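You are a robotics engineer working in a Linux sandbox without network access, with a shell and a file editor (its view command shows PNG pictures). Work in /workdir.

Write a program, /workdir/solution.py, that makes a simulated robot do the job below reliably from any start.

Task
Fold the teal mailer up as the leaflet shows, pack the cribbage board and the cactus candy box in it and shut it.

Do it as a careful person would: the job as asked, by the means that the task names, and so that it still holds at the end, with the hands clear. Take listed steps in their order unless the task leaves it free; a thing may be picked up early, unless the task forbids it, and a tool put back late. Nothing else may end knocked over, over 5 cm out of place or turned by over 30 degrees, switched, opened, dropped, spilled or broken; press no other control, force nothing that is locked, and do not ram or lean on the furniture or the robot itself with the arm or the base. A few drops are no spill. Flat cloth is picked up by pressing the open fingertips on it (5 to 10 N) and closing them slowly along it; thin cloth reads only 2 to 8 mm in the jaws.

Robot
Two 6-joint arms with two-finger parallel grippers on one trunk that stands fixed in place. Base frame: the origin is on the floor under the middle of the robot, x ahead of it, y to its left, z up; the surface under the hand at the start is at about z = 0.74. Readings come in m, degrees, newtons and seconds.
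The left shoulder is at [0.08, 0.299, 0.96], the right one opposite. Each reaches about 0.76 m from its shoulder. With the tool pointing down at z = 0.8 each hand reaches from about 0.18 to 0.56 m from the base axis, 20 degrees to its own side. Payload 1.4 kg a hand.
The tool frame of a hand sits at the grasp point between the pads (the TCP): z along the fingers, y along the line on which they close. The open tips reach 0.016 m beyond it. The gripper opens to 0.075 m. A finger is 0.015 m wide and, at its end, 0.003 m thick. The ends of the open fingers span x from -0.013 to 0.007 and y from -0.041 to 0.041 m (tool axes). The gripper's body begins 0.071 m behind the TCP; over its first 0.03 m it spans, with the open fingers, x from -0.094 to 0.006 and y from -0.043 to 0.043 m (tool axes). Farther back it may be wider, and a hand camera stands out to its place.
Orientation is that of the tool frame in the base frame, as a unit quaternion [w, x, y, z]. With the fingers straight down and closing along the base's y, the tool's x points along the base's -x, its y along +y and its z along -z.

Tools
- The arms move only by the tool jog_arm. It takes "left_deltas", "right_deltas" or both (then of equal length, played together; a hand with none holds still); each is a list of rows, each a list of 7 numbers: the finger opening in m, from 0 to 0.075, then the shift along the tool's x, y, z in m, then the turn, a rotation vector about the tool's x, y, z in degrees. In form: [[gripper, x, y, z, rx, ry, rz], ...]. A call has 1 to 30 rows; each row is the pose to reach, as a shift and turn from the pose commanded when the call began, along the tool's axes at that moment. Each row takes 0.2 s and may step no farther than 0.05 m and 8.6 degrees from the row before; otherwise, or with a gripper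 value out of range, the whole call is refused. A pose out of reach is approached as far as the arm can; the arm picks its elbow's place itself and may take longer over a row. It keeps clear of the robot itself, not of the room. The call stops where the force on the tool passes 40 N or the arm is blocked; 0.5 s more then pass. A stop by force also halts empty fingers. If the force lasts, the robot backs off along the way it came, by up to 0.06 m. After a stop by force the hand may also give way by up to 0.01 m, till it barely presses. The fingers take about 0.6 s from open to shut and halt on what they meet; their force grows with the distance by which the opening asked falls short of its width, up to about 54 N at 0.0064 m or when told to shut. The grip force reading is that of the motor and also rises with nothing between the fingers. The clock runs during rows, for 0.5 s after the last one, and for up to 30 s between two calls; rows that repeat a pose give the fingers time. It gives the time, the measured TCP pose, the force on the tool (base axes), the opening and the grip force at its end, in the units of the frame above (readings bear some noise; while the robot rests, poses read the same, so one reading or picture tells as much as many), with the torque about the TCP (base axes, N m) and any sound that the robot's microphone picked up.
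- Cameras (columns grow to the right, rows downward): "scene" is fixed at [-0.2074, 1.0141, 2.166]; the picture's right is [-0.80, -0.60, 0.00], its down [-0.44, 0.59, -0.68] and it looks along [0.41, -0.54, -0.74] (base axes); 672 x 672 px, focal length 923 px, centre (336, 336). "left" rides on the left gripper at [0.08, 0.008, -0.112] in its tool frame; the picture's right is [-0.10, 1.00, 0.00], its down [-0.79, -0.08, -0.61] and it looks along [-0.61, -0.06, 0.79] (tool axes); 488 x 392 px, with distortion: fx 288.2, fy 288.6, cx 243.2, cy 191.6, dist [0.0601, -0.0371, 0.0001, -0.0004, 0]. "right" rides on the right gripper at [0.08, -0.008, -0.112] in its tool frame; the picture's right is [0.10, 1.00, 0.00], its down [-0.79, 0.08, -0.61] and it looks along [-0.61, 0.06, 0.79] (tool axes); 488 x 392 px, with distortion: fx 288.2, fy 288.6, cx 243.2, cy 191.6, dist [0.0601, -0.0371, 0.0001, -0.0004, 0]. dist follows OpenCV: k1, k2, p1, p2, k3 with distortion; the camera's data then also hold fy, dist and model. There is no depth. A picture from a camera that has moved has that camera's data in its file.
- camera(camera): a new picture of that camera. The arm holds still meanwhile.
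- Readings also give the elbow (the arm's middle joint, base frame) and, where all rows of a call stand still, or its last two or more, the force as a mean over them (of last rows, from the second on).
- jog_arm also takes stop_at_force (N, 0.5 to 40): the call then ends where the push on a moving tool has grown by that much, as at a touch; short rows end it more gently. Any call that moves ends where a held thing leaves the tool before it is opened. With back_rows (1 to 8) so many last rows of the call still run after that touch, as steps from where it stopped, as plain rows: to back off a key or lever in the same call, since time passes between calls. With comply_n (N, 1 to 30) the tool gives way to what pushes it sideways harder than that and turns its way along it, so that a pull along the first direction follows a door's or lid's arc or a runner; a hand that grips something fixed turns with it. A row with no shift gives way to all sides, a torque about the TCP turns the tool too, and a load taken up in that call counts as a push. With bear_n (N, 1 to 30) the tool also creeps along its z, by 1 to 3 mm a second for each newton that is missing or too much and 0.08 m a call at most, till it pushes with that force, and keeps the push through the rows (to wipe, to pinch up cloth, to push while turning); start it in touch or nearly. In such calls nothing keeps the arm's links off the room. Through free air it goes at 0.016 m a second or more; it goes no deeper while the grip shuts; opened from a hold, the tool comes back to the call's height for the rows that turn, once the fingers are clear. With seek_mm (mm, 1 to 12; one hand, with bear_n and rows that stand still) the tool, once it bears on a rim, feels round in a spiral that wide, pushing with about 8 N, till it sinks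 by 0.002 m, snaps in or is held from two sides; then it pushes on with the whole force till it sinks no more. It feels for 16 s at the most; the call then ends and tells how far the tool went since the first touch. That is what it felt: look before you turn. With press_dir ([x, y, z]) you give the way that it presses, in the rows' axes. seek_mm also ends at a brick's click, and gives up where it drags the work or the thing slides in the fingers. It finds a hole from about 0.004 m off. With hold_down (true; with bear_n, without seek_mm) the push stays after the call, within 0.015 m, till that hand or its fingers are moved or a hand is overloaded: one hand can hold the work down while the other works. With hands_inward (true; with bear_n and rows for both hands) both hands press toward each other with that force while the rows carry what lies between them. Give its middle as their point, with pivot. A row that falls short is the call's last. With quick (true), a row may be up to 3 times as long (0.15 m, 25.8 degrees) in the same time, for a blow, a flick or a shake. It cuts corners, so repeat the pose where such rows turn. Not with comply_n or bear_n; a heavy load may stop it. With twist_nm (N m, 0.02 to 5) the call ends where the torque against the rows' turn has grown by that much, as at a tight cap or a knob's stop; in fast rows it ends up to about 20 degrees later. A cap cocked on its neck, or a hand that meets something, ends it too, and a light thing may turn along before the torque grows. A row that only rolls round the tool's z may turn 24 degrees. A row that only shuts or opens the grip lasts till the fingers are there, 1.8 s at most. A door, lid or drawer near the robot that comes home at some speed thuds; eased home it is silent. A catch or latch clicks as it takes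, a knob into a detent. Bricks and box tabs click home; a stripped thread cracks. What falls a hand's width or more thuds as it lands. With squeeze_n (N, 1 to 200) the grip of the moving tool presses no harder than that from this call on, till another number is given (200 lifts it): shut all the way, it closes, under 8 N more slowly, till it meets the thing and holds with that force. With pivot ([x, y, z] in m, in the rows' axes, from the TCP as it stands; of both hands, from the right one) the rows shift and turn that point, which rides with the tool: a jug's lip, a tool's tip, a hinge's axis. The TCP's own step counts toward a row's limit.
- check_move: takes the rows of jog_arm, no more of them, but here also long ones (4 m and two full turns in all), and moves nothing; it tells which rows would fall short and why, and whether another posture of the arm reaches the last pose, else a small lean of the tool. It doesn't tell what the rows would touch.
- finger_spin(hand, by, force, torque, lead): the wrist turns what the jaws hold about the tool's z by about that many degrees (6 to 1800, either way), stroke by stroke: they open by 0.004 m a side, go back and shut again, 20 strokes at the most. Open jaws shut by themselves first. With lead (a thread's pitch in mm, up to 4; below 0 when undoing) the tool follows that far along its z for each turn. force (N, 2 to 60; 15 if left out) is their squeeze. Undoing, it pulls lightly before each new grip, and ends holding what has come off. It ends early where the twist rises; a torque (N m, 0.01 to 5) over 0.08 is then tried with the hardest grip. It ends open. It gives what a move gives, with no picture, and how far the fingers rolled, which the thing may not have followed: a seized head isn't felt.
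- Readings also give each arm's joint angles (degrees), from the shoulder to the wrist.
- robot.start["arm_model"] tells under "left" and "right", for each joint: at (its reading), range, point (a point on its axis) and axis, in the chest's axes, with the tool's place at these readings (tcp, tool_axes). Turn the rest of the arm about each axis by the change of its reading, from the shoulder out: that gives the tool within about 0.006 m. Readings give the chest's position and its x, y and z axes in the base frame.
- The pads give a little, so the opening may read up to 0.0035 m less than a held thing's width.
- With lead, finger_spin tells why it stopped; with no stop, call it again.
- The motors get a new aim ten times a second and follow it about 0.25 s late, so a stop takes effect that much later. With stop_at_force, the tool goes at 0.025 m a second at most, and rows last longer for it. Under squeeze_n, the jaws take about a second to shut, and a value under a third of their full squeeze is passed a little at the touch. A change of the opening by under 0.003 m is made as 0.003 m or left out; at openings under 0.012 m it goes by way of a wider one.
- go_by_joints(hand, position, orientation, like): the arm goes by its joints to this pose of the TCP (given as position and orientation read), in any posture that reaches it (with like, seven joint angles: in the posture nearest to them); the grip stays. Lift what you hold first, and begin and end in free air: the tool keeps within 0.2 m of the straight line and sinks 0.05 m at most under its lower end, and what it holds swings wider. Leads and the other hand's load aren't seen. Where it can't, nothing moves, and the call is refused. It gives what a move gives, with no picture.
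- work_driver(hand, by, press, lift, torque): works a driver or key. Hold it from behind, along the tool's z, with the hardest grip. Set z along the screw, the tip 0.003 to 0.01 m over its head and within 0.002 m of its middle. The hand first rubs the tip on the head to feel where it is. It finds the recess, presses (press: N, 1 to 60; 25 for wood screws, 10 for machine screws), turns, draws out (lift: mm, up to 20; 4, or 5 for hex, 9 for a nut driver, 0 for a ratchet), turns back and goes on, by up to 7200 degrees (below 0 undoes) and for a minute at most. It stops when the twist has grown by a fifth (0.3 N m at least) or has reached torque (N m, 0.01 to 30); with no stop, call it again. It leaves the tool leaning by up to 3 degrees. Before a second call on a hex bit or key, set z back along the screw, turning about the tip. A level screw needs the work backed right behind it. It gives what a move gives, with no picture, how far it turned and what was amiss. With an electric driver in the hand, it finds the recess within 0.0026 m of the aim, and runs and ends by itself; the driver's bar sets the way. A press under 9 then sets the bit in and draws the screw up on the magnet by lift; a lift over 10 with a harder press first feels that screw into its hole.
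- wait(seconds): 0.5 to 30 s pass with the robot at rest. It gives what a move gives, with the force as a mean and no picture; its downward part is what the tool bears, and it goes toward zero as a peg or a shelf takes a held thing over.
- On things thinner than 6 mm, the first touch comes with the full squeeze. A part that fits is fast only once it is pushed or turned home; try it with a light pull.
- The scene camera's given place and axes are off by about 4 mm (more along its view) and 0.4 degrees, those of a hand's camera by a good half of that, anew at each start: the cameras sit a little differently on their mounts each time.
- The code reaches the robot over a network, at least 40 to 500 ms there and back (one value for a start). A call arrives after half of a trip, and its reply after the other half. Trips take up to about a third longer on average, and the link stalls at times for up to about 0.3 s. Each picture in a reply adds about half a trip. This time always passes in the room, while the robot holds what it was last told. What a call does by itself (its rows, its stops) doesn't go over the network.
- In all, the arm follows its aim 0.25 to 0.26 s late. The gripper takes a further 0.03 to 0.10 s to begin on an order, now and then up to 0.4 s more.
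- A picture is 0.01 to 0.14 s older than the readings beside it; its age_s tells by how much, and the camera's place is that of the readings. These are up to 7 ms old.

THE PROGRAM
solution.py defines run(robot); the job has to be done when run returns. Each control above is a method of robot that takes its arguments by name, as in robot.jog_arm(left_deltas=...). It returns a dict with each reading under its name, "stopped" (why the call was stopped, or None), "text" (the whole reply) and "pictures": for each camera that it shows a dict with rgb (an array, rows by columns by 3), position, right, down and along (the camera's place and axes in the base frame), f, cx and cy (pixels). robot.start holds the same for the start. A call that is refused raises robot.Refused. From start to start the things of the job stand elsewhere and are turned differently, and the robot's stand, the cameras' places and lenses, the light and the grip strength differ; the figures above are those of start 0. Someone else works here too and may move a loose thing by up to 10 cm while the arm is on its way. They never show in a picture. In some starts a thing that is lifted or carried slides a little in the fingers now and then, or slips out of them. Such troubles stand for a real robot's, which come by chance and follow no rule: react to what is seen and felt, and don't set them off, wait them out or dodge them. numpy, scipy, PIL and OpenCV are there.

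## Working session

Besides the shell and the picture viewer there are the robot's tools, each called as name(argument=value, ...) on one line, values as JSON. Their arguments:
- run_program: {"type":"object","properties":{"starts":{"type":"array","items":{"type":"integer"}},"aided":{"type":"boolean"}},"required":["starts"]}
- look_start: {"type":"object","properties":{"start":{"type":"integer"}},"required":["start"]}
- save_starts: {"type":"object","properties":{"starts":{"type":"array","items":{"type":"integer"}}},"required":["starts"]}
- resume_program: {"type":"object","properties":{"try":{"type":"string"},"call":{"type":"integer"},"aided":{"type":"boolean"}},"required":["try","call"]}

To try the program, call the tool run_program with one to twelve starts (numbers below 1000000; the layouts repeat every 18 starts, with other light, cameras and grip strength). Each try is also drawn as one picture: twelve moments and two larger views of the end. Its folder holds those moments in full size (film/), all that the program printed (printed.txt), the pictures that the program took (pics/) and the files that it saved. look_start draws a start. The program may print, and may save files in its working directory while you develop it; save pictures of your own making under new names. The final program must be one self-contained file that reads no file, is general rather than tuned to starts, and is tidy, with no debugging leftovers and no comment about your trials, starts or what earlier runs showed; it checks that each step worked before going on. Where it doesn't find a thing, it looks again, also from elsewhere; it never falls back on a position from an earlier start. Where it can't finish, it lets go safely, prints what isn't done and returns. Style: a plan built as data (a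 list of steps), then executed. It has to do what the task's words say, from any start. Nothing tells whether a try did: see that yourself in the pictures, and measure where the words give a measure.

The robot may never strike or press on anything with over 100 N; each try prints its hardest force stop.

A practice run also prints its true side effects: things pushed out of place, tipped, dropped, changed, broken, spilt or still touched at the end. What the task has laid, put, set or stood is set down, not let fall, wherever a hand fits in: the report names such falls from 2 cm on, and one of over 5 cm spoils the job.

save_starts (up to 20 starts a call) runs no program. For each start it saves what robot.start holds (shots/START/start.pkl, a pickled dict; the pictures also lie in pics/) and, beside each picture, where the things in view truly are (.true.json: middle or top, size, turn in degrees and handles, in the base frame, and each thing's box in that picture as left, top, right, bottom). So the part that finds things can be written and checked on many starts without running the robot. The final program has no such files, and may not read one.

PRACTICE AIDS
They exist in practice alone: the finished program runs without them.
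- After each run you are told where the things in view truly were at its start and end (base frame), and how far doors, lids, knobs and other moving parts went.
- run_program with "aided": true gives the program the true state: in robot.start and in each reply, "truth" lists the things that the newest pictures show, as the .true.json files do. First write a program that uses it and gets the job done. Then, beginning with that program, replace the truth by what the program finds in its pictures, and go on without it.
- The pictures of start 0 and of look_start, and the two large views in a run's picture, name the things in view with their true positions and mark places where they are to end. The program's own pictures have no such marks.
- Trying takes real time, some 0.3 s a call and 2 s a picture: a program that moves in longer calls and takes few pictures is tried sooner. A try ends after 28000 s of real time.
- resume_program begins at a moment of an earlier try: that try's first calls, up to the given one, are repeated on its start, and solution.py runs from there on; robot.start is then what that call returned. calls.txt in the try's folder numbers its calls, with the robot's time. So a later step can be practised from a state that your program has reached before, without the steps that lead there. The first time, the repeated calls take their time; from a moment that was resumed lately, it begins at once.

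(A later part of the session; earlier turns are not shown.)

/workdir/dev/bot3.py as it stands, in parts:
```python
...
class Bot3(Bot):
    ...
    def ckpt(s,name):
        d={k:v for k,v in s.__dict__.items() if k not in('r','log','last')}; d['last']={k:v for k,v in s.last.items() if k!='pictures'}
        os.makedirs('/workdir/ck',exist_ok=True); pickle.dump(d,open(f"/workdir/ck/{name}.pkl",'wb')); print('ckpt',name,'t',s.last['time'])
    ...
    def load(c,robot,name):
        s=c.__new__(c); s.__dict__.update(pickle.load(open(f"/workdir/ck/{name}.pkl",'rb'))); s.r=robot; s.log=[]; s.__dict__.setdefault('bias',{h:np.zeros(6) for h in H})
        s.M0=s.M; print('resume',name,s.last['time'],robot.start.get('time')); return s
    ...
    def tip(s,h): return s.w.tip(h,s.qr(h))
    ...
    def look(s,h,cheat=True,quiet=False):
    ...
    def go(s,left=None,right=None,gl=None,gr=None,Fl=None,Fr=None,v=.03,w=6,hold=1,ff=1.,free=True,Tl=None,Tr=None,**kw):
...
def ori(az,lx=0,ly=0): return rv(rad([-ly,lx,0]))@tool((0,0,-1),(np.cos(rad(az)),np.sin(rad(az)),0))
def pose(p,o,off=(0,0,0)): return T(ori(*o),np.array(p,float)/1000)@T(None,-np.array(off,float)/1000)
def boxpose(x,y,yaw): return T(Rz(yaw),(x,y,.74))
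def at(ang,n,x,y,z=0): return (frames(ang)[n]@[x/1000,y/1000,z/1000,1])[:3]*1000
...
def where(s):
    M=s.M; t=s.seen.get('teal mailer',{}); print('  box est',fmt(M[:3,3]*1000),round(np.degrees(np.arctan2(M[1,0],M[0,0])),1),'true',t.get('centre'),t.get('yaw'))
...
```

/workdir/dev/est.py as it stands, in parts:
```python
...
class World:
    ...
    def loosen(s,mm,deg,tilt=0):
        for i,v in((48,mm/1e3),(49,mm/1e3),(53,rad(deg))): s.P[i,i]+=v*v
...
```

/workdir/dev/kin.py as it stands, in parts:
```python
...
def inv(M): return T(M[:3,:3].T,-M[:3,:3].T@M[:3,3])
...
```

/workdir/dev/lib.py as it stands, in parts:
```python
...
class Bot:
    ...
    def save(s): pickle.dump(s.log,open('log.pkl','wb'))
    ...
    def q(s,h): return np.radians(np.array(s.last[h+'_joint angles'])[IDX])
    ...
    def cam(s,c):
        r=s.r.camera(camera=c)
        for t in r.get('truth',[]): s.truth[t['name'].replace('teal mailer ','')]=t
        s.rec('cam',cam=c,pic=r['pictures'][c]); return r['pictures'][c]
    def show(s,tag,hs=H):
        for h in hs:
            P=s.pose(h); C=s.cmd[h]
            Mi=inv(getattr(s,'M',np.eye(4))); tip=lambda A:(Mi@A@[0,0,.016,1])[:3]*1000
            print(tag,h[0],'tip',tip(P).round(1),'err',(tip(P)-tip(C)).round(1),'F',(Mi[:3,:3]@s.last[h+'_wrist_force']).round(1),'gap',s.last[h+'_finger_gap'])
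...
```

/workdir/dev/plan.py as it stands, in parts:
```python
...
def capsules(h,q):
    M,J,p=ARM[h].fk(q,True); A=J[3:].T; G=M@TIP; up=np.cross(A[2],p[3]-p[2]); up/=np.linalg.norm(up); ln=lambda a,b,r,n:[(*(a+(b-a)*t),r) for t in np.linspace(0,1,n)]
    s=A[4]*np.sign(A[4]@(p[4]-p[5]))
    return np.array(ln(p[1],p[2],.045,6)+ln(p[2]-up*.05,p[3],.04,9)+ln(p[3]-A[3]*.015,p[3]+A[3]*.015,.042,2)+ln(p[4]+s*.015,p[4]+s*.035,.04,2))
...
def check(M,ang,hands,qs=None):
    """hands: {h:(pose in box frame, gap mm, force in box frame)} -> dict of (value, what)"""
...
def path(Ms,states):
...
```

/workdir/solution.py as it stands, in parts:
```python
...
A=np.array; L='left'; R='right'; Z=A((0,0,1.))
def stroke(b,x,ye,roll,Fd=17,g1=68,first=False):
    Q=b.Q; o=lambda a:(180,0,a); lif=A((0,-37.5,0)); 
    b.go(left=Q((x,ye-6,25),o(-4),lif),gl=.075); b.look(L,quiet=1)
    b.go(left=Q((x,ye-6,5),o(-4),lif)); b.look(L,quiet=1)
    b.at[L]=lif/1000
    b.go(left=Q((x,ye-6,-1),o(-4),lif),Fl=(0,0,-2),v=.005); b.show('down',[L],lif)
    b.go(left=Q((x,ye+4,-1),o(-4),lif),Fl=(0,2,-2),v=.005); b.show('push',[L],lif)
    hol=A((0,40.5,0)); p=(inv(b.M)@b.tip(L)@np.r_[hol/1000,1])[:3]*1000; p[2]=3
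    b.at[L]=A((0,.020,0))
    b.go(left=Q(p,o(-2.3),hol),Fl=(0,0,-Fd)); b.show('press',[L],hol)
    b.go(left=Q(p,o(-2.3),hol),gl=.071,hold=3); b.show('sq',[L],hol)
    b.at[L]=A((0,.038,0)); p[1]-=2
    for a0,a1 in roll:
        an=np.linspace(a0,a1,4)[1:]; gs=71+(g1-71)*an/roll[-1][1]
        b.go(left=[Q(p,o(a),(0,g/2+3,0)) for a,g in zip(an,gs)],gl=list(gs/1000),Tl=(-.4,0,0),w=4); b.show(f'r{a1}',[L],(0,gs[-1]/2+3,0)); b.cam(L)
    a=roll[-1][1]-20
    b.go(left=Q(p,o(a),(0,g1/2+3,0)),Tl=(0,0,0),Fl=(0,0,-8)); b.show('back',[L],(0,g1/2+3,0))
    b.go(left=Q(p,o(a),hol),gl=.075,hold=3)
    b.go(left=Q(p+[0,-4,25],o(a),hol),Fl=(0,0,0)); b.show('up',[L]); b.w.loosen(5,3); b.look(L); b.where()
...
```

```bash
cd /workdir && cat > /tmp/t.py <<'E'
import sys; sys.path.insert(0,'/workdir/dev')
from bot3 import *
import plan
class Rb: start={'time':0}
b=Bot3.load(Rb,'a'); Mi=inv(b.M)
print(b.M, b.grip, b.F, b.ang)
for h in H: print((Mi@b.des[h]).round(3), np.degrees(b.qd[h]).round())
print(plan.check(b.M,{}, {'left':(pose((-60,-60,60),(180,0,0)),75,np.zeros(3)),'right':(pose((200,-160,90),(290,0,0)),0,np.zeros(3))},dict(b.qd)))
E
python3 /tmp/t.py; cat dev/kin.py; cat dev/est.py
```

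```text
resume a 15.6 0
[[ 0.4139  0.9103  0.      0.3709]
 [-0.9103  0.4139 -0.0004  0.0582]
 [-0.0004  0.0002  1.      0.7398]
 [ 0.      0.      0.      1.    ]] {'left': 0, 'right': 0} {'left': array([ 0.,  0., -0.]), 'right': array([ 0.,  0., -0.])} {'rfe': 0.1, 'row': -0.0, 'lfe': 0.1, 'low': -0.0, 'rwt': 0.5, 'lwt': 0.5, 'riw': -0.0, 'liw': 0.1, 'fw': 0.1, 'rbe': 0.1, 'lbe': 0.1, 'bw': 0.0}
[[-0.562 -0.827  0.002 -0.142]
 [-0.827  0.562 -0.001 -0.045]
 [ 0.    -0.002 -1.     0.055]
 [ 0.     0.     0.     1.   ]] [ 28.  20. 123.  41.  90.  16.]
[[-0.256 -0.967  0.001  0.126]
 [-0.967  0.256 -0.002  0.012]
 [ 0.001 -0.001 -1.     0.052]
 [ 0.     0.     0.     1.   ]] [31. 58. 57. 65. 88. 21.]
{'lcard': (np.float64(117.15384615384615), 'f+2/base'), 'lpen': (np.float64(0.0), ''), 'ljoint': (np.float64(44.74097751888068), 'J4'), 'lflex': (np.float64(25.0), ''), 'lshelf': (np.float64(90.72759489653757), ''), 'larm': (np.float64(199.27050496646717), 'base'), 'rcard': (np.float64(134.50987207588702), 'f+1/table'), 'rpen': (np.float64(0.0), ''), 'rjoint': (np.float64(42.01405847568514), 'J4'), 'rflex': (np.float64(25.0), ''), 'rshelf': (np.float64(109.07742216016761), ''), 'rarm': (np.float64(229.329046273526), 'riw'), 'hands': (np.float64(52.01126283027511), 'aa')}
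import numpy as np
from scipy.spatial.transform import Rotation as Rot
def rv(v): 
    v=np.asarray(v,float); a=np.linalg.norm(v)
    if a<1e-12: return np.eye(3)
    k=v/a; K=np.array([[0,-k[2],k[1]],[k[2],0,-k[0]],[-k[1],k[0],0]])
    return np.eye(3)+np.sin(a)*K+(1-np.cos(a))*K@K
def logR(R): return Rot.from_matrix(R).as_rotvec()
def Rx(d): return rv([np.radians(d),0,0])
def Ry(d): return rv([0,np.radians(d),0])
def Rz(d): return rv([0,0,np.radians(d)])
def T(R=None,p=(0,0,0)):
    M=np.eye(4)
    if R is not None: M[:3,:3]=R
    M[:3,3]=p; return M
def inv(M): return T(M[:3,:3].T,-M[:3,:3].T@M[:3,3])
def q2R(q): return Rot.from_quat([q[1],q[2],q[3],q[0]]).as_matrix()
def R2q(R):
    q=Rot.from_matrix(R).as_quat(); return [float(q[3]),float(q[0]),float(q[1]),float(q[2])]
DOWN=np.diag([-1.,1,-1])
def tool(z,x):
    z=np.array(z,float); z/=np.linalg.norm(z); x=np.array(x,float); x-=z*(x@z); x/=np.linalg.norm(x)
    return np.c_[x,np.cross(z,x),z]
IDX=[0,1,3,4,5,6]
class Arm:
    def __init__(s,start,hand):
        m=start['arm_model'][hand]; c=np.array(start['chest position'])
        s.q0=np.radians(np.array(m['at'])[IDX]); s.lim=np.radians(np.array(m['range'])[IDX])
        s.pt=np.array(m['point'])[IDX]+c; a=np.array(m['axis'])[IDX]; s.ax=a/np.linalg.norm(a,axis=1)[:,None]
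        R=np.array(m['tool_axes']).T; u,_,v=np.linalg.svd(R)
        s.T0=T(u@v,np.array(m['tcp'])+c)
    def fk(s,q,full=False):
        M=np.eye(4); P=[];A=[]
        for i in range(6):
            P.append(M[:3,:3]@s.pt[i]+M[:3,3]); A.append(M[:3,:3]@s.ax[i])
            R=rv(s.ax[i]*(q[i]-s.q0[i])); M=M@T(R,s.pt[i]-R@s.pt[i])
        M=M@s.T0
        if not full: return M
        P=np.array(P);A=np.array(A)
        J=np.r_[np.cross(A,M[:3,3]-P).T,A.T]
        return M,J,P
    def ik(s,G,q=None,n=60,margin=0):
        if q is None: q=s.seed(G)
        q=np.array(q,float); W=np.array([1,1,1,.2,.2,.2])
        lo=s.lim[:,0]+np.radians(margin);hi=s.lim[:,1]-np.radians(margin)
        for i in range(n):
            M,J,_=s.fk(q,True)
            e=np.r_[G[:3,3]-M[:3,3],logR(G[:3,:3]@M[:3,:3].T)]*W
            if np.linalg.norm(e)<1e-5: break
            J=J*W[:,None]
            d=np.linalg.solve(J.T@J+1e-5*np.eye(6),J.T@e)
            d*=min(1,0.4/np.abs(d).max())
            q=np.clip(q+d,lo,hi)
        return q,np.linalg.norm(e)
    def seed(s,G):
        w=G[:3,3]-0.17*G[:3,2]-s.pt[0]; a=np.arctan2(w[1],w[0])*s.ax[0][2]
        return np.r_[a,np.radians([35,90,50,90,0])]
import numpy as np, cv2
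from scipy.ndimage import map_coordinates
from kin import *
from vis0 import campose, project
from card import PAN, frames, inside, TH
from tips import find_tip
H=('left','right'); TIP=T(None,[0,0,.016]); rad=np.radians
NAMES=list(PAN); HINGES=NAMES[1:]
ANC=np.zeros((len(NAMES),len(HINGES)),bool)
for _i,_n in enumerate(NAMES):
    while _n!='base': ANC[_i,HINGES.index(_n)]=True; _n=PAN[_n]['parent']
def se3(v): return T(rv(v[3:]),v[:3])
def dlog(A,B):
    D=inv(A)@B; return np.r_[D[:3,3],logR(D[:3,:3])]
def cut_edges(step=.004):
    out=[]
    def run(i,a,b,test=True):
        a=np.array(a);b=np.array(b); L=np.linalg.norm(b-a); t=(b-a)/L; nn=np.array([t[1],-t[0]]); N=max(1,round(L/step))
        for j in range(N):
            q=a+t*L*(j+.5)/N; n=NAMES[i]
            if test:
                if any(inside(o['poly'],q+nn*.0012) for o in PAN.values()): continue
                if n=='fw' and abs(q[0])<.012: continue
                if n[1:]=='iw' and abs(q[1])<.011: continue
            out.append([i,*q,*nn])
    for i,n in enumerate(NAMES):
        poly=PAN[n]['poly']
        for a,b in zip(poly,np.roll(poly,-1,0)): run(i,a,b)
    for s in(1,-1):
        c=np.array([(79.2,-11),(79.2,11),(84,11),(84,-11)])[::s]*[s,1]/1000
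        for a,b in zip(c,np.roll(c,-1,0)): run(0,a,b,False)
    arc=[(.01*np.cos(a),-.1146+.01*np.sin(a)) for a in rad(np.linspace(160,20,7))]
    for a,b in zip(arc,arc[1:]): run(1,a,b,False)
    o=np.array(out); return o[:,0].astype(int),o[:,1:3],o[:,3:5]
E_OWN,E_P,E_N=cut_edges()
TIP_PIX={'left':((166,162),(322,149)),'right':((166,149),(322,162))}
def rays(d,uv):
    K=np.array([[d['f'],0,d['cx']],[0,d.get('fy',d['f']),d['cy']],[0,0,1]])
    q=cv2.undistortPoints(np.array(uv,float).reshape(-1,1,2),K,np.array(d.get('dist',np.zeros(5)),float)).reshape(-1,2)
    return np.c_[q,np.ones(len(q))]
class World:
    BOX=slice(48,54); ANG=slice(54,70); SC=slice(70,76)
    LOC=np.r_[[.001]*3,rad([.2]*3)]
    def __init__(s,arms):
        s.arm=arms; s.x=np.zeros(76)
        a=np.r_[rad([1.5,2,2,3,3,3]),[.003]*3,rad([.4,.4,1]),[.012]*3,rad([.3,.7,.3]),s.LOC]
        s.P=np.diag(np.r_[a,a,.005,.005,.002,rad([.1,.1,1]),rad([.2]*16),[.003,.003,.006],rad([.3]*3)]**2)
        s.qlast={h:None for h in H}; s.shift={h:[] for h in H}
    def sl(s,h): k=24*H.index(h); return slice(k,k+24)
    def tip(s,h,q,x=None):
        c=(s.x if x is None else x)[s.sl(h)]; a=s.arm[h]
        F=a.fk(q+c[:6]); F[:3,3]-=a.pt[0]; F=se3(c[12:18])@F; F[:3,3]+=a.pt[0]
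        return F@se3(c[6:12]+c[18:])@TIP
    def ik(s,h,G,q):
        a=s.arm[h]
        for i in range(3): q,e=a.ik(a.fk(q)@inv(s.tip(h,q))@G,q)
        return q,e
    def box(s,x=None):
        b=(s.x if x is None else x)[s.BOX]; return T(rv([0,0,b[5]])@rv([b[3],b[4],0]),b[:3])
    def angles(s,x=None): return dict(zip(HINGES,np.degrees((s.x if x is None else x)[s.ANG])))
    def reset(s,i,val,sd):
        s.P[i,:]=0; s.P[:,i]=0; s.P[i,i]=sd**2; s.x[i]=val
    def set_angle(s,n,a,sd): s.reset(54+HINGES.index(n),rad(a),rad(sd))
    def loosen(s,mm,deg,tilt=0):
        for i,v in((48,mm/1e3),(49,mm/1e3),(53,rad(deg))): s.P[i,i]+=v*v
    def moved(s,h,q):
        if s.qlast[h] is not None:
            r=.98*np.exp(-np.linalg.norm(q-s.qlast[h])/rad(60)); k=s.sl(h).start; i=slice(k+18,k+24)
            s.x[i]*=r; s.P[i,:]*=r; s.P[:,i]*=r; s.P[i,i]+=np.diag(s.LOC**2*(1-r*r))
        s.qlast[h]=q
    def see_tips(s,h,d,mount):
        uv=[find_tip(d['rgb'],g,0) for g in TIP_PIX[h]]
        if any(u is None for u in uv): return
        r=rays(d,uv)@mount[:3,:3].T; r/=r[:,2:]; k=.0775/np.linalg.norm(r[0]-r[1])
        s.shift[h].append(np.array([.0063,.0007,.0126-.016])-(mount[:3,3]+k*r.mean(0)))
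    def mount(s,h,m):
        m=m.copy()
        if s.shift[h]: m[:3,3]+=np.median(s.shift[h],0)
        return m
    def camera(s,c,q,m,x):
        return m@se3(x[s.SC]) if c=='scene' else s.tip(c,q,x)@m
    def camera_jac(s,c,q,m,x):
        C=s.camera(c,q,m,x); J=np.zeros((6,len(x))); sl=s.SC if c=='scene' else s.sl(c)
        for i in range(sl.start,sl.stop):
            y=x.copy(); y[i]+=1e-5; D=inv(C)@s.camera(c,q,m,y); J[:,i]=np.r_[D[:3,3],D[2,1],D[0,2],D[1,0]]/1e-5
        return C,J
    def edges(s,d,C,Jc,x):
        B=s.box(x); Fd=frames(s.angles(x)); F=np.array([B@Fd[n] for n in NAMES])
        cam=np.einsum('kji,kj->ki',F[:,:3,:3],C[:3,3]-F[:,:3,3])
        R=F[E_OWN,:3,:3]; z=np.where(cam[E_OWN,2]>TH/2,TH,0)
        P=np.einsum('kij,kj->ki',R,np.c_[E_P,z])+F[E_OWN,:3,3]; N=np.einsum('kij,kj->ki',R[:,:,:2],E_N); Tg=np.cross(R[:,:,2],N)
        view=P-C[:3,3]; ok=(view@C[:3,2]>.03)&(np.abs((view*R[:,:,2]).sum(1))>.2*np.linalg.norm(view,axis=1))
        for k,n in enumerate(NAMES):
            L=(P+N*.0003-F[k,:3,3])@F[k,:3,:3]
            for zz in(0,TH):
                t=(zz-cam[k,2])/(L[:,2]-cam[k,2]+1e-12); hit=cam[k,:2]+t[:,None]*(L[:,:2]-cam[k,:2])
                ok&=~((t>0)&((1-t)*np.linalg.norm(view,axis=1)>.002)&(E_OWN!=k)&inside(PAN[n]['poly'],hit,.001))
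        uv=project(d,C,P); G=np.stack([(project(d,C,P+v)-uv)/1e-5 for v in np.eye(3)*1e-5],-1)
        tg=np.einsum('kij,kj->ki',G,Tg); n=np.c_[tg[:,1],-tg[:,0]]; n/=np.linalg.norm(n,axis=1)[:,None]+1e-12
        g=np.einsum('ki,kij->kj',n,G); sg=np.sign((g*N).sum(1))[:,None]; n*=sg; g*=sg
        J=-np.c_[g@C[:3,:3],np.cross(view,g)@C[:3,:3]]@Jc
        J[:,48:51]=g; m=np.cross(P-B[:3,3],g); J[:,51:53]=m@rv([0,0,x[53]])[:,:2]; J[:,53]=m[:,2]
        for j,nm in enumerate(HINGES):
            f=F[j+1]; ax=f[:3,:3]@PAN[nm]['ax']; pv=f[:3,:3]@PAN[nm]['piv']+f[:3,3]
            J[:,54+j]=ANC[E_OWN,j]*(np.cross(P-pv,g)@ax)
        h,w=d['rgb'].shape[:2]; ok&=(uv>3).all(1)&(uv[:,0]<w-3)&(uv[:,1]<h-3)
        return uv,n,J,ok
    def fit(s,c,d,q,m,draw=None):
        f=d['rgb'].astype(np.float32); te=np.maximum((f[...,1]+f[...,2])/2-f[...,0],0); rel=te/(f.max(2)+10)
        x=s.x.copy(); Pi=np.linalg.inv(s.P); Lp=np.linalg.cholesky(s.P); rng=np.random.default_rng(0); none=dict(n=0,of=0,rms=0,chi=0,ok=False)
        for cap in(45,25,10,4,2.5,2):
            C,Jc=s.camera_jac(c,q,m,x); uv,n,J,ok=s.edges(d,C,Jc,x); uv,n,J=uv[ok],n[ok],J[ok]
            if len(uv)<10: return none
            Jw=J@Lp; sd=np.linalg.norm(Jw,axis=1)
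            if cap>10 and 3*sd.max()<cap/2: continue
            rg=np.clip(3.5*sd,2,cap); R=np.ceil(rg.max())+1
            t=np.arange(-R-3,R+3.1,.5); S=uv[:,None]+n[:,None]*t[None,:,None]-.5
            smp=lambda im:map_coordinates(im,[S[...,1],S[...,0]],order=1,cval=np.nan)
            g=smp(te); r=smp(rel); t=t[6:-6]
            sc=np.nan_to_num((g[:,4:-8]-g[:,8:-4])/(np.maximum(g[:,:-12],g[:,2:-10])+10))*(r[:,1:-11]>.2)
            pk=np.zeros_like(sc,bool); pk[:,1:-1]=(sc[:,1:-1]>=sc[:,:-2])&(sc[:,1:-1]>sc[:,2:])
            cand=pk&(sc>.22)&(np.abs(t)<=rg[:,None]+.5)
            j=np.argsort(-sc*cand,1)[:,:3]; i=np.arange(len(j))[:,None]; have=cand[i,j]
            j=np.clip(j,1,len(t)-2); a,b,e=sc[i,j-1],sc[i,j],sc[i,j+1]
            off=np.where(have,t[j]+.5*np.clip(.5*(a-e)/np.minimum(a-2*b+e,-1e-6),-1,1)+.3,1e3)
            if have[:,0].sum()<10: return none
            dx=np.zeros(len(x)); tol=max(cap/15,.8)
            if cap>=10: dx=s.x-x+Lp@consensus(Jw,off-(J@(s.x-x))[:,None],tol,rng)
            for k in(2,1.4,1):
                res=off-(J@dx)[:,None]; pick=np.abs(res).argmin(1); res=res[i[:,0],pick]; W=1/(1+(res/(k*tol))**2)**2/max(1,tol)**2*(np.abs(res)<20)
                A=Pi+J.T@(J*W[:,None]); dx=np.linalg.solve(A,J.T@(W*off[i[:,0],pick])+Pi@(s.x-x))
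            x=x+dx
        inl=np.abs(res)<1
        info=dict(n=int(inl.sum()),of=len(uv),rms=float(np.sqrt(np.median(res[inl]**2))) if inl.any() else 0,chi=float((x-s.x)@Pi@(x-s.x)))
        info['ok']=info['n']>=max(20,.25*len(uv))
        if draw is not None:
            im=cv2.resize(d['rgb'],None,fx=2,fy=2,interpolation=cv2.INTER_CUBIC)
            for p,k in zip(uv,inl): cv2.circle(im,(int(p[0]*2),int(p[1]*2)),1,(255,255,0) if k else (255,0,0),-1)
            cv2.imwrite(draw,im[:,:,::-1])
        if info['ok']: s.x=x; s.P=np.linalg.inv(A); s.P=(s.P+s.P.T)/2
        return info
def consensus(J,off,tol,rng,N=300):
    """the unit-normal unknowns that put most edge points on one of their candidate offsets"""
    U,S,V=np.linalg.svd(J,full_matrices=False); k=int(np.clip((S>2*tol).sum(),1,16)); B=U[:,:k]*S[:k]
    z=np.zeros((N,k)); P=np.tile(np.eye(k),(N,1,1)); idx=np.nonzero(off[:,0]<500)[0]; a=np.arange(N)
    for step in range(2*k+8):
        i=rng.choice(idx,N); Pb=np.einsum('nij,nj->ni',P,B[i]); var=(Pb*B[i]).sum(1)+tol**2
        r=off[i]-(z*B[i]).sum(1)[:,None]; j=(r**2/var[:,None]/2-rng.gumbel(size=r.shape)).argmin(1); r=r[a,j]
        K=Pb/var[:,None]*(r*r<9*var)[:,None]; z+=K*r[:,None]; P-=K[:,:,None]*Pb[:,None,:]
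    res=np.abs(off[idx][None]-(z@B[idx].T)[:,:,None]).min(2)
    return V[:k].T@z[(np.exp(-(res/tol)**2/2).sum(1)-.7*(z*z).sum(1)).argmax()]
```

```bash
cd /workdir && cat >> /tmp/t.py <<'E'
oc=plan.check
def chk(M,a,hs,qs):
    r=oc(M,a,hs,qs); print([ (h,(hs[h][0][:3,3]*1000).round(),np.degrees(qs[h]).round()) for h in hs],r['hands']); return r
plan.check=chk
b.move=lambda **k:1/0
Q=b.Q
try: b.go(left=Q((-60,-60,60),(180,0,0)),right=Q((200,-160,90),(290,0,0)),gl=.075)
except Exception as e: print(repr(e))
for h in H: print(plan.capsules(h,b.qd[h])[-5:].round(3), b.arm[h].fk(b.qd[h],True)[2].round(3))
E
python3 /tmp/t.py | tail -28
```

```text
 [ 0.001 -0.001 -1.     0.052]
 [ 0.     0.     0.     1.   ]] [31. 58. 57. 65. 88. 21.]
{'lcard': (np.float64(117.15384615384615), 'f+2/base'), 'lpen': (np.float64(0.0), ''), 'ljoint': (np.float64(44.74097751888068), 'J4'), 'lflex': (np.float64(25.0), ''), 'lshelf': (np.float64(90.72759489653757), ''), 'larm': (np.float64(199.27050496646717), 'base'), 'rcard': (np.float64(134.50987207588702), 'f+1/table'), 'rpen': (np.float64(0.0), ''), 'rjoint': (np.float64(42.01405847568514), 'J4'), 'rflex': (np.float64(25.0), ''), 'rshelf': (np.float64(109.07742216016761), ''), 'rarm': (np.float64(229.329046273526), 'riw'), 'hands': (np.float64(52.01126283027511), 'aa')}
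[('left', array([-60., -60.,  60.]), array([ 45.,  28., 109.,  43.,  90., -20.])), ('right', array([ 200., -160.,   90.]), array([ 27.,  17., 117.,  46.,  90., -18.]))] (np.float64(52.010849161519026), 'aa')
[('left', array([-85., -55.,  58.]), array([ 41.,  25., 114.,  41.,  90.,  -8.])), ('right', array([ 178., -108.,   79.]), array([ 29.,  28., 103.,  48.,  90.,  -5.]))] (60.0, 'aa')
[('left', array([-109.,  -51.,   57.]), array([ 36.,  21., 120.,  39.,  90.,   4.])), ('right', array([155., -57.,  67.]), array([30., 40., 87., 53., 90.,  7.]))] (60.0, 'aa')
[('left', array([-134.,  -46.,   55.]), array([ 30.,  18., 125.,  37.,  90.,  15.])), ('right', array([133.,  -5.,  56.]), array([31., 53., 66., 61., 90., 18.]))] (60.0, 'aa')
ZeroDivisionError('division by zero')
[[ 0.325  0.044  1.052  0.04 ]
 [ 0.314  0.033  1.052  0.042]
 [ 0.335  0.055  1.052  0.042]
 [ 0.36   0.01   0.974  0.04 ]
 [ 0.374 -0.004  0.973  0.04 ]] [[0.06  0.3   0.919]
 [0.074 0.286 0.96 ]
 [0.171 0.192 1.187]
 [0.325 0.044 1.052]
 [0.349 0.02  0.975]
 [0.319 0.05  0.943]]
[[ 0.338 -0.162  1.085  0.04 ]
 [ 0.345 -0.176  1.085  0.042]
 [ 0.332 -0.149  1.085  0.042]
 [ 0.387 -0.138  1.011  0.04 ]
 [ 0.405 -0.129  1.011  0.04 ]] [[ 0.06  -0.3    0.919]
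 [ 0.078 -0.291  0.96 ]
 [ 0.144 -0.259  1.214]
 [ 0.338 -0.162  1.085]
 [ 0.374 -0.145  1.011]
 [ 0.337 -0.162  0.976]]
```

```bash
cd /workdir && cat runs/030_start11/calls.txt | tail -3; cat > /tmp/t.py <<'E'
import sys; sys.path.insert(0,'/workdir/dev')
from bot3 import *
import plan
M=boxpose(.371,.058,-65.5)
r=plan.check(M,{}, {'left':(pose((-25,-120,25),(180,0,-4),(0,-37.5,0)),75,np.zeros(3)),'right':(pose((200,-160,90),(290,0,0)),0,np.zeros(3))},q:={})
print(r['hands'])
for h in H: print(plan.capsules(h,q[h])[-5:].round(3))
E
python3 /tmp/t.py
```

```text
12 15.7 s camera
13 16.0 s camera
14 19.1 s jog_arm
(np.float64(-0.9749271452855826), 'hR-aL')
[[ 0.291  0.002  1.023  0.04 ]
 [ 0.28  -0.007  1.023  0.042]
 [ 0.303  0.011  1.023  0.042]
 [ 0.326 -0.042  0.95   0.04 ]
 [ 0.338 -0.058  0.951  0.04 ]]
[[ 0.34  -0.159  1.086  0.04 ]
 [ 0.346 -0.173  1.086  0.042]
 [ 0.333 -0.146  1.086  0.042]
 [ 0.389 -0.135  1.012  0.04 ]
 [ 0.406 -0.126  1.012  0.04 ]]
```

```bash
cd /workdir && cat >> dev/bot3.py <<'E'
def home(h,z=.86): s=1 if h=='left' else -1; return T(ori(180),(.33,s*.33,z))
E
sed -i 's/right=Q((200,-160,90),(290,0,0))/right=home(R)/' solution.py
```

```text
(no output)
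```

resume_program(try="018_start11", call=13, aided=true)

```text
start 11: the program ran to its end; ended at 41 s after 20 calls; force stops 0; side effects: none; picture: runs/031_start11/film.png
truly, at the start (base frame, m): teal mailer middle [0.408, 0.015, 0.741], turned -99.0 degrees; cribbage board middle [0.529, 0.264, 0.748], turned 51.0 degrees; teal mailer inside top [0.412, 0.014, 0.743], turned -99.0 degrees; cactus candy box middle [0.23, -0.163, 0.749], turned 91.0 degrees; teal mailer right front ear middle [0.31, -0.079, 0.741], turned to -0.0 degrees (shut 90.0, open 0.0); teal mailer right outer wall middle [0.389, -0.104, 0.741], turned to -0.0 degrees (shut 90.0, open 0.0); teal mailer right wall top middle [0.383, -0.138, 0.741], turned to -0.0 degrees (shut 90.0, open 0.0); teal mailer right inner wall middle [0.378, -0.172, 0.741], turned to -0.0 degrees (shut 90.0, open 0.0); teal mailer front wall middle [0.326, 0.028, 0.741], turned to 0.0 degrees (shut 90.0, open 0.0); teal mailer right back ear middle [0.471, -0.104, 0.741], turned to 0.0 degrees (shut 90.0, open 0.0); teal mailer back wall middle [0.49, 0.001, 0.741], turned to -0.0 degrees (shut 90.0, open 0.0); teal mailer left front ear middle [0.344, 0.134, 0.741], turned to -0.0 degrees (shut 90.0, open 0.0); teal mailer right lid wing middle [0.554, -0.11, 0.741], turned to 0.0 degrees (shut 90.0, open 0.0); teal mailer left outer wall middle [0.427, 0.133, 0.741], turned to -0.0 degrees (shut 90.0, open 0.0); teal mailer lid middle [0.57, -0.011, 0.741], turned to -0.0 degrees (shut 90.0, open 0.0); teal mailer left back ear middle [0.505, 0.108, 0.741], turned to 0.0 degrees (shut 90.0, open 0.0)
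truly, at the end (base frame, m): teal mailer middle [0.371, 0.057, 0.742], turned -66.0 degrees; teal mailer inside top [0.375, 0.059, 0.743], turned -66.0 degrees; cactus candy box middle [0.23, -0.163, 0.749], turned 91.0 degrees; teal mailer front wall middle [0.296, 0.023, 0.742], turned to 0.2 degrees (shut 90.0, open 0.0); teal mailer left front ear middle [0.252, 0.121, 0.742], turned to 0.1 degrees (shut 90.0, open 0.0); teal mailer left outer wall middle [0.321, 0.166, 0.742], turned to 0.1 degrees (shut 90.0, open 0.0); teal mailer right front ear middle [0.341, -0.074, 0.742], turned to 0.1 degrees (shut 90.0, open 0.0); teal mailer left wall top middle [0.307, 0.198, 0.742], turned to 0.4 degrees (shut 90.0, open 0.0); teal mailer back wall middle [0.447, 0.092, 0.741], turned to 0.0 degrees (shut 90.0, open 0.0); teal mailer right outer wall middle [0.421, -0.052, 0.742], turned to 0.1 degrees (shut 90.0, open 0.0); teal mailer left inner wall middle [0.293, 0.229, 0.742], turned to 0.1 degrees (shut 90.0, open 0.0); teal mailer right wall top middle [0.435, -0.084, 0.742], turned to 0.4 degrees (shut 90.0, open 0.0); teal mailer right back ear middle [0.49, -0.007, 0.742], turned to 0.1 degrees (shut 90.0, open 0.0); teal mailer right inner wall middle [0.449, -0.115, 0.742], turned to -0.0 degrees (shut 90.0, open 0.0); teal mailer lid middle [0.521, 0.125, 0.742], turned to 0.0 degrees (shut 90.0, open 0.0); teal mailer left lid wing middle [0.479, 0.216, 0.742], turned to 0.1 degrees (shut 90.0, open 0.0)
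truly, parts that move: teal mailer right front ear turns from 90 (shut) to 0 (open) degrees: -0 at the start, -0 to 0.1 on the way, 0.1 at the end; teal mailer right outer wall turns from 90 (shut) to 0 (open) degrees: -0 at the start, -0 to 0.1 on the way, 0.1 at the end; teal mailer right wall top turns from 90 (shut) to 0 (open) degrees: -0 at the start, -0 to 0.5 on the way, 0.4 at the end; teal mailer right inner wall turns from 90 (shut) to 0 (open) degrees: -0 at the start, -0 to -0 on the way, -0 at the end; teal mailer front wall turns from 90 (shut) to 0 (open) degrees: 0 at the start, 0 to 0.4 on the way, 0.2 at the end; teal mailer right back ear turns from 90 (shut) to 0 (open) degrees: 0 at the start, 0 to 0.1 on the way, 0.1 at the end; teal mailer back wall turns from 90 (shut) to 0 (open) degrees: -0 at the start, -0 to -0 on the way, 0 at the end; teal mailer left front ear turns from 90 (shut) to 0 (open) degrees: -0 at the start, -0 to 0.1 on the way, 0.1 at the end
resume a 15.6 16.0
down |l[-26.5 -121.8 0.7] e[-1.5 -1.2 1.7] F[-1 1 6] g75.0/0 
push |l[-26.2 -112.9 0.4] e[-1.2 -2.3 1.4] F[-1 -2 3] g75.0/0 
press |l[-26.8 -37.7 2.4] e[-0.7 -2.7 -0.6] F[-2 0 17] g75.0/0 
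sq |l[-26.6 -38.3 2.3] e[-0.5 -3.3 -0.7] F[-2 -1 18] g72.0/6 
r10 |l[-26.4 -40.1 2.2] e[-0.3 -3.1 -0.8] F[-1 -1 16] g70.6/0 
r25 |l[-25.7 -40.4 2.5] e[0.4 -3.4 -0.5] F[-1 -1 16] g70.3/0 
r40 |l[-25.1 -39.3 2.5] e[0.9 -2.3 -0.5] F[-2 -1 16] g68.0/0 
back |l[-25.6 -40.6 3.0] e[0.5 -3.6 -0.0] F[1 1 8] g68.9/0 
up |l[-24.0 -80.6 41.7] e[2.1 -1.6 -0.1] F[-1 -1 -0] g74.8/0 
  look9 l 109/221 chi2 [0.4 1.9 -0.1] 
  box est [370.0 57.3 739.9] -65.4 true [0.371, 0.057, 0.742] -66.0
```

```bash
cd /workdir && ls runs/031_start11/pics | head -20; cat dev/mont.py; python3 dev/mont.py 031_start11 0 20 3 .8 '*left*'
```

```text
017_right.json
017_right.png
020_left.json
020_left.png
023_left.json
023_left.png
030_left.json
030_left.png
033_left.json
033_left.png
035_left.json
035_left.png
040_left.json
040_left.png
041_scene.json
041_scene.png
import sys,glob,os
from PIL import Image,ImageDraw
def mont(files,out,cols=3,scale=1.0):
    ims=[Image.open(f).convert('RGB') for f in files]
    w=int(488*scale);h=int(392*scale)
    if all(i.size[0]==i.size[1] for i in ims): h=w
    W=Image.new('RGB',(w*cols,h*((len(ims)+cols-1)//cols)))
    for k,(i,f) in enumerate(zip(ims,files)):
        s=min(w/i.size[0],h/i.size[1]); i=i.resize((int(i.size[0]*s),int(i.size[1]*s)),Image.LANCZOS)
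        ImageDraw.Draw(i).text((3,3),os.path.basename(f)[:-4],fill=(255,255,0))
        W.paste(i,(w*(k%cols),h*(k//cols)))
    W.save(out)
if __name__=='__main__':
    # mont.py run first last cols scale [pattern]
    d=sorted(glob.glob(f'/workdir/runs/{sys.argv[1]}*'))[-1]
    a,b=int(sys.argv[2]),int(sys.argv[3])
    pat=sys.argv[6] if len(sys.argv)>6 else ''
    fs=[f for f in sorted(glob.glob(d+'/pics/*.png')) if a<=int(os.path.basename(f).split('_')[0])<=b and pat in os.path.basename(f)]
    print(len(fs),[os.path.basename(f)[:-4] for f in fs])
    mont(fs,'/workdir/pics/m.png',int(sys.argv[4]),float(sys.argv[5]))
0 []Traceback (most recent call last):
    fh = fp.fileno()
         ^^^^^^^^^
AttributeError: '_idat' object has no attribute 'fileno'

During handling of the above exception, another exception occurred:

Traceback (most recent call last):
  File "/workdir/dev/mont.py", line 20, in <module>
    mont(fs,'/workdir/pics/m.png',int(sys.argv[4]),float(sys.argv[5]))
    ~~~~^^^^^^^^^^^^^^^^^^^^^^^^^^^^^^^^^^^^^^^^^^^^^^^^^^^^^^^^^^^^^^
  File "/workdir/dev/mont.py", line 12, in mont
    W.save(out)
    ~~~~~~^^^^^
ValueError: cannot write empty image
```

View /workdir/pics/m.png

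```bash
cd /workdir && cat > dev/crop.py <<'E'
import sys,glob,os,cv2,numpy as np
# crop.py RUN pattern first last x0 y0 x1 y1 scale cols
d=sorted(glob.glob(f'/workdir/runs/{sys.argv[1]}*'))[-1]; a,b,x0,y0,x1,y1=map(int,sys.argv[3:9]); sc=float(sys.argv[9]); cols=int(sys.argv[10])
fs=[f for f in sorted(glob.glob(d+f'/pics/*{sys.argv[2]}*.png')) if a<=int(os.path.basename(f).split('_')[0])<=b]
ims=[cv2.resize(cv2.imread(f)[y0:y1,x0:x1],None,fx=sc,fy=sc,interpolation=cv2.INTER_CUBIC) for f in fs]
ims=[(255*(i/255)**.7).astype(np.uint8) for i in ims]
for i,f in zip(ims,fs): cv2.putText(i,os.path.basename(f)[:3],(3,12),0,.4,(0,255,255))
ims+=[ims[0]*0]*(-len(ims)%cols); cv2.imwrite('/workdir/pics/m.png',np.vstack([np.hstack(ims[k:k+cols]) for k in range(0,len(ims),cols)]))
E
python3 dev/crop.py 031 left 23 35 120 90 380 250 2 2
```

```text
(no output)
```

View /workdir/pics/m.png

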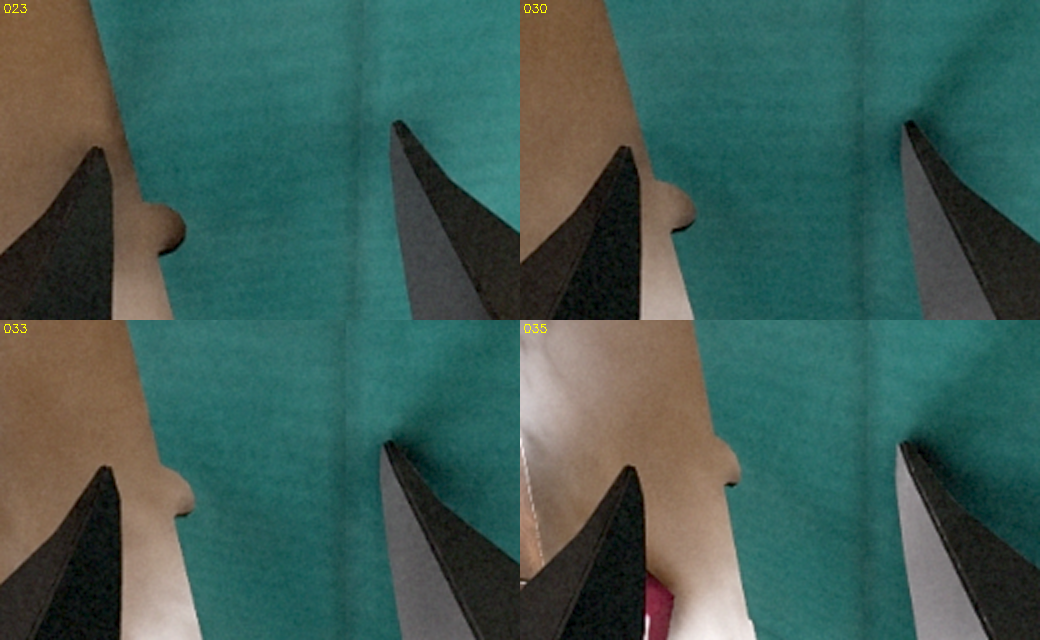

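```bash
cd /workdir && python3 - <<'E'
s=open('solution.py').read()
s=s.replace("Q((x,ye+4,-1),o(-4),lif),Fl=(0,2,-2),v=.005); b.show('push',[L],lif)","Q((x,ye+9,-1),o(-4),lif),Fl=(0,2,-2),v=.005); b.show('push',[L],lif); b.cam(L)")
s=s.replace("b.at[L]=A((0,.020,0))","b.at[L]=A((0,.028,0))").replace("gl=.071,hold=3); b.show('sq',[L],hol)","gl=.070,hold=3); b.show('sq',[L],hol); b.cam(L)")
s=s.replace("gs=71+(g1-71)","gs=70+(g1-70)").replace("g1=68","g1=66").replace("Fd=17","Fd=20")
open('solution.py','w').write(s)
E
```

```text
(no output)
```

resume_program(try="018_start11", call=13, aided=true)

```text
start 11: the program ran to its end; ended at 42 s after 22 calls; force stops 0; side effects: none; picture: runs/032_start11/film.png
truly, at the start (base frame, m): teal mailer middle [0.408, 0.015, 0.741], turned -99.0 degrees; cribbage board middle [0.529, 0.264, 0.748], turned 51.0 degrees; teal mailer inside top [0.412, 0.014, 0.743], turned -99.0 degrees; cactus candy box middle [0.23, -0.163, 0.749], turned 91.0 degrees; teal mailer right front ear middle [0.31, -0.079, 0.741], turned to -0.0 degrees (shut 90.0, open 0.0); teal mailer right outer wall middle [0.389, -0.104, 0.741], turned to -0.0 degrees (shut 90.0, open 0.0); teal mailer right wall top middle [0.383, -0.138, 0.741], turned to -0.0 degrees (shut 90.0, open 0.0); teal mailer right inner wall middle [0.378, -0.172, 0.741], turned to -0.0 degrees (shut 90.0, open 0.0); teal mailer front wall middle [0.326, 0.028, 0.741], turned to 0.0 degrees (shut 90.0, open 0.0); teal mailer right back ear middle [0.471, -0.104, 0.741], turned to 0.0 degrees (shut 90.0, open 0.0); teal mailer back wall middle [0.49, 0.001, 0.741], turned to -0.0 degrees (shut 90.0, open 0.0); teal mailer left front ear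 middle [0.344, 0.134, 0.741], turned to -0.0 degrees (shut 90.0, open 0.0); teal mailer right lid wing middle [0.554, -0.11, 0.741], turned to 0.0 degrees (shut 90.0, open 0.0); teal mailer left outer wall middle [0.427, 0.133, 0.741], turned to -0.0 degrees (shut 90.0, open 0.0); teal mailer lid middle [0.57, -0.011, 0.741], turned to -0.0 degrees (shut 90.0, open 0.0); teal mailer left back ear middle [0.505, 0.108, 0.741], turned to 0.0 degrees (shut 90.0, open 0.0)
truly, at the end (base frame, m): teal mailer middle [0.378, 0.06, 0.742], turned -66.0 degrees; teal mailer inside top [0.381, 0.061, 0.743], turned -66.0 degrees; cactus candy box middle [0.23, -0.163, 0.749], turned 91.0 degrees; teal mailer front wall middle [0.303, 0.026, 0.747], turned to 10.9 degrees (shut 90.0, open 0.0); teal mailer left front ear middle [0.26, 0.125, 0.747], turned to 0.0 degrees (shut 90.0, open 0.0); teal mailer left outer wall middle [0.329, 0.169, 0.742], turned to 0.2 degrees (shut 90.0, open 0.0); teal mailer right front ear middle [0.348, -0.072, 0.747], turned to 0.1 degrees (shut 90.0, open 0.0); teal mailer left wall top middle [0.314, 0.201, 0.742], turned to 0.4 degrees (shut 90.0, open 0.0); teal mailer back wall middle [0.454, 0.094, 0.742], turned to 0.0 degrees (shut 90.0, open 0.0); teal mailer right outer wall middle [0.427, -0.05, 0.742], turned to 0.3 degrees (shut 90.0, open 0.0); teal mailer left inner wall middle [0.3, 0.232, 0.742], turned to 0.1 degrees (shut 90.0, open 0.0); teal mailer right wall top middle [0.441, -0.082, 0.742], turned to 0.4 degrees (shut 90.0, open 0.0); teal mailer right back ear middle [0.496, -0.005, 0.742], turned to 0.1 degrees (shut 90.0, open 0.0); teal mailer right inner wall middle [0.455, -0.113, 0.742], turned to -0.0 degrees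 (shut 90.0, open 0.0); teal mailer lid middle [0.528, 0.127, 0.742], turned to -0.0 degrees (shut 90.0, open 0.0); teal mailer left lid wing middle [0.487, 0.218, 0.742], turned to 0.1 degrees (shut 90.0, open 0.0)
truly, parts that move: teal mailer right front ear turns from 90 (shut) to 0 (open) degrees: -0 at the start, -0 to 0.1 on the way, 0.1 at the end; teal mailer right outer wall turns from 90 (shut) to 0 (open) degrees: -0 at the start, -0 to 0.3 on the way, 0.3 at the end; teal mailer right wall top turns from 90 (shut) to 0 (open) degrees: -0 at the start, -0 to 0.5 on the way, 0.4 at the end; teal mailer right inner wall turns from 90 (shut) to 0 (open) degrees: -0 at the start, -0 to -0 on the way, -0 at the end; teal mailer front wall turns from 90 (shut) to 0 (open) degrees: 0 at the start, 0 to 32.1 on the way, 10.9 at the end; teal mailer right back ear turns from 90 (shut) to 0 (open) degrees: 0 at the start, 0 to 0.1 on the way, 0.1 at the end; teal mailer back wall turns from 90 (shut) to 0 (open) degrees: -0 at the start, -0 to -0 on the way, 0 at the end; teal mailer left front ear turns from 90 (shut) to 0 (open) degrees: -0 at the start, -0 to 0.1 on the way, 0 at the end
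resume a 15.6 16.0
down |l[-26.4 -121.7 0.9] e[-1.4 -1.1 1.9] F[-0 1 5] g75.0/0 
push |l[-26.0 -107.0 0.8] e[-1.0 -1.4 1.8] F[-1 -2 3] g75.0/0 |M[1 5 2] -0 t0 
press |l[-26.8 -31.9 2.2] e[-0.6 -2.7 -0.8] F[-2 0 21] g75.0/0 |M[1 5 1] -0 t0 
sq |l[-26.5 -32.4 2.3] e[-0.4 -3.2 -0.7] F[-2 -1 20] g72.2/12 |M[1 5 1] -0 t0 
r10 |l[-26.3 -34.8 2.3] e[-0.2 -3.6 -0.7] F[-1 -2 20] g71.4/13 |M[1 5 1] -0 t0 fw=15
r25 |l[-25.5 -35.2 2.5] e[0.7 -4.0 -0.5] F[-1 -2 20] g68.9/4 |M[1 5 1] -0 t0 fw=32
r40 |l[-25.0 -35.0 1.6] e[1.2 -3.8 -1.4] F[-2 -0 19] g64.7/0 |M[1 6 1] -0 t0 fw=11
back |l[-25.1 -36.8 2.9] e[1.1 -5.6 -0.1] F[2 1 9] g65.5/0 |M[1 6 1] -0 t0 fw=11
up |l[-24.1 -74.9 42.8] e[2.1 -1.7 1.0] F[-1 -1 -1] g74.5/0 |M[1 7 2] -0 t0 fw=11
  look9 l 110/222 chi1 [-0.4 -4.4 1.0] 
  box est [375.0 59.3 739.9] -65.4 true [0.378, 0.06, 0.742] -66.0
```

```bash
cd /workdir
cat > dev/ops.py <<'E'
from bot3 import *
A=np.array; L='left'; R='right'; Z=A((0,0,1.))
def here(b,h,off=(0,0,0)): return (inv(b.M)@b.tip(h)@np.r_[A(off)/1000,1])[:3]*1000
def hol(g): return A((0,g/2+3,0))
def stroke(b,x,roll,g1,Fd=20):
    """first stroke on the flat front wall"""
    Q=b.Q; o=lambda a:(180,0,a); lif=A((0,-37.5,0)); ye=-114.6
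    b.go(left=Q((x,ye-6,25),o(-4),lif),gl=.075); b.look(L,quiet=1)
    b.go(left=Q((x,ye-6,5),o(-4),lif)); b.look(L,quiet=1); b.at[L]=lif/1000
    b.go(left=Q((x,ye-6,-1),o(-4),lif),Fl=(0,0,-2),v=.005,hold=0)
    b.go(left=Q((x,ye+9,-1),o(-4),lif),Fl=(0,2,-2),v=.005)
    p=here(b,L,hol(75)); p[2]=3; b.at[L]=A((0,.028,0))
    b.go(left=Q(p,o(-2.3),hol(75)),Fl=(0,0,-Fd),hold=0)
    b.go(left=Q(p,o(-2.3),hol(75)),gl=.070,hold=3); b.show('sq',[L],hol(72)); p[1]-=3
    rollup(b,p,-2.3,roll,70,g1); b.w.x[48:51]+=b.M[:3,1]*.006; leave(b,p,roll,g1)
def rollup(b,p,a0,a1,g0,g1,parts=1):
    o=lambda a:(180,0,a); b.at[L]=hol(g0)/1000
    for t in np.split(np.linspace(0,1,7)[1:],parts):
        an=a0+(a1-a0)*t; gs=g0+(g1-g0)*t
        b.go(left=[b.Q(p-[0,4*k,0],o(a),hol(g+2)) for k,a,g in zip(t,an,gs)],gl=list(gs/1000),Tl=(-.4,0,0),w=4); b.show(f'r{an[-1]:.0f}',[L],hol(gs[-1]+2))
def leave(b,p,a,g,back=22):
    o=lambda a:(180,0,a); p=here(b,L,hol(g+2)); p[2]=3
    b.go(left=b.Q(p,o(a-back),hol(g+2)),Tl=(0,0,0),Fl=(0,0,-8),hold=0)
    b.go(left=b.Q(p+[0,2,0],o(a-back),hol(75)),gl=.075,hold=2)
    b.go(left=b.Q(p+[0,4,8],o(0),hol(75)),Fl=(0,0,0)); b.show('up',[L]); b.w.loosen(4,2); b.look(L); b.where()
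def seat(b,x,d,Fd):
    o=(180,0,2); p=A((x,-51.5+d+3,3.)); b.at[L]=hol(75)/1000
    b.go(left=b.Q(p+4*Z,o,hol(75)),gl=.075); b.go(left=b.Q(p,o,hol(75)),Fl=(0,0,-Fd),v=.005,hold=0); return p,o
def stroke2(b,x,roll,d=11,Fd=20):
    p,o=seat(b,x,d,Fd); g=63*np.cos(rad(b.ang['fw']))+d-4
    b.go(left=b.Q(p-[0,1,0],o,hol(g+2)),gl=g/1000,hold=3); b.show('sq',[L],hol(g+2)); p[1]-=2
    rollup(b,p,2,roll,g,g-11,3); leave(b,p,roll,g-11)
def shut(b,x,end,d=5,Fd=15):
    p,o=seat(b,x,d,Fd); g=63*np.cos(rad(b.ang['fw']))+d; oo=lambda a:(180,0,a)
    b.go(left=b.Q(p,o,hol(g)),gl=g/1000,hold=2); b.show('sq',[L],hol(g)); p[1]=-51.5+1.5+3
    for t in np.split(np.linspace(0,1,7)[1:],3):
        gs=g*(1-t); an=2+8*t
        b.go(left=[b.Q(p,oo(a),hol(k+3)) for a,k in zip(an,gs)],gl=list(gs/1000),v=.003,hold=2); b.show('close',[L],hol(gs[-1]+3))
    b.at[L]=np.zeros(3); c=A((x,-51.5,1.5)); off=(0,0,3)
    b.go(left=b.Q(c,oo(end),off),Fl=(0,0,-10),Tl=(-.4,0,0),w=4); b.show('end',[L],off)
    b.go(left=b.Q(c,oo(0),off),Fl=(0,0,-5),Tl=(0,0,0),w=4); b.show('back',[L],off)
    b.go(gl=.03,hold=3); b.go(left=b.Q(c+80*Z,oo(0)),Fl=(0,0,0)); b.show('up',[L]); b.w.loosen(4,2); b.look(L); b.where()
E
cat > solution.py <<'E'
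import sys; sys.path.insert(0,'/workdir/dev')
from ops import *
@guarded
def run(robot):
    b=Bot3.load(robot,'a'); Q=b.Q
    b.go(left=Q((-60,-60,60),(180,0,0)),right=home(R),gl=.075)
    stroke(b,-25,27,63); stroke2(b,-25,48); b.cam('scene'); shut(b,-25,21)
    b.cam('scene'); b.ckpt('c'); b.save()
E
```

```text
(no output)
```

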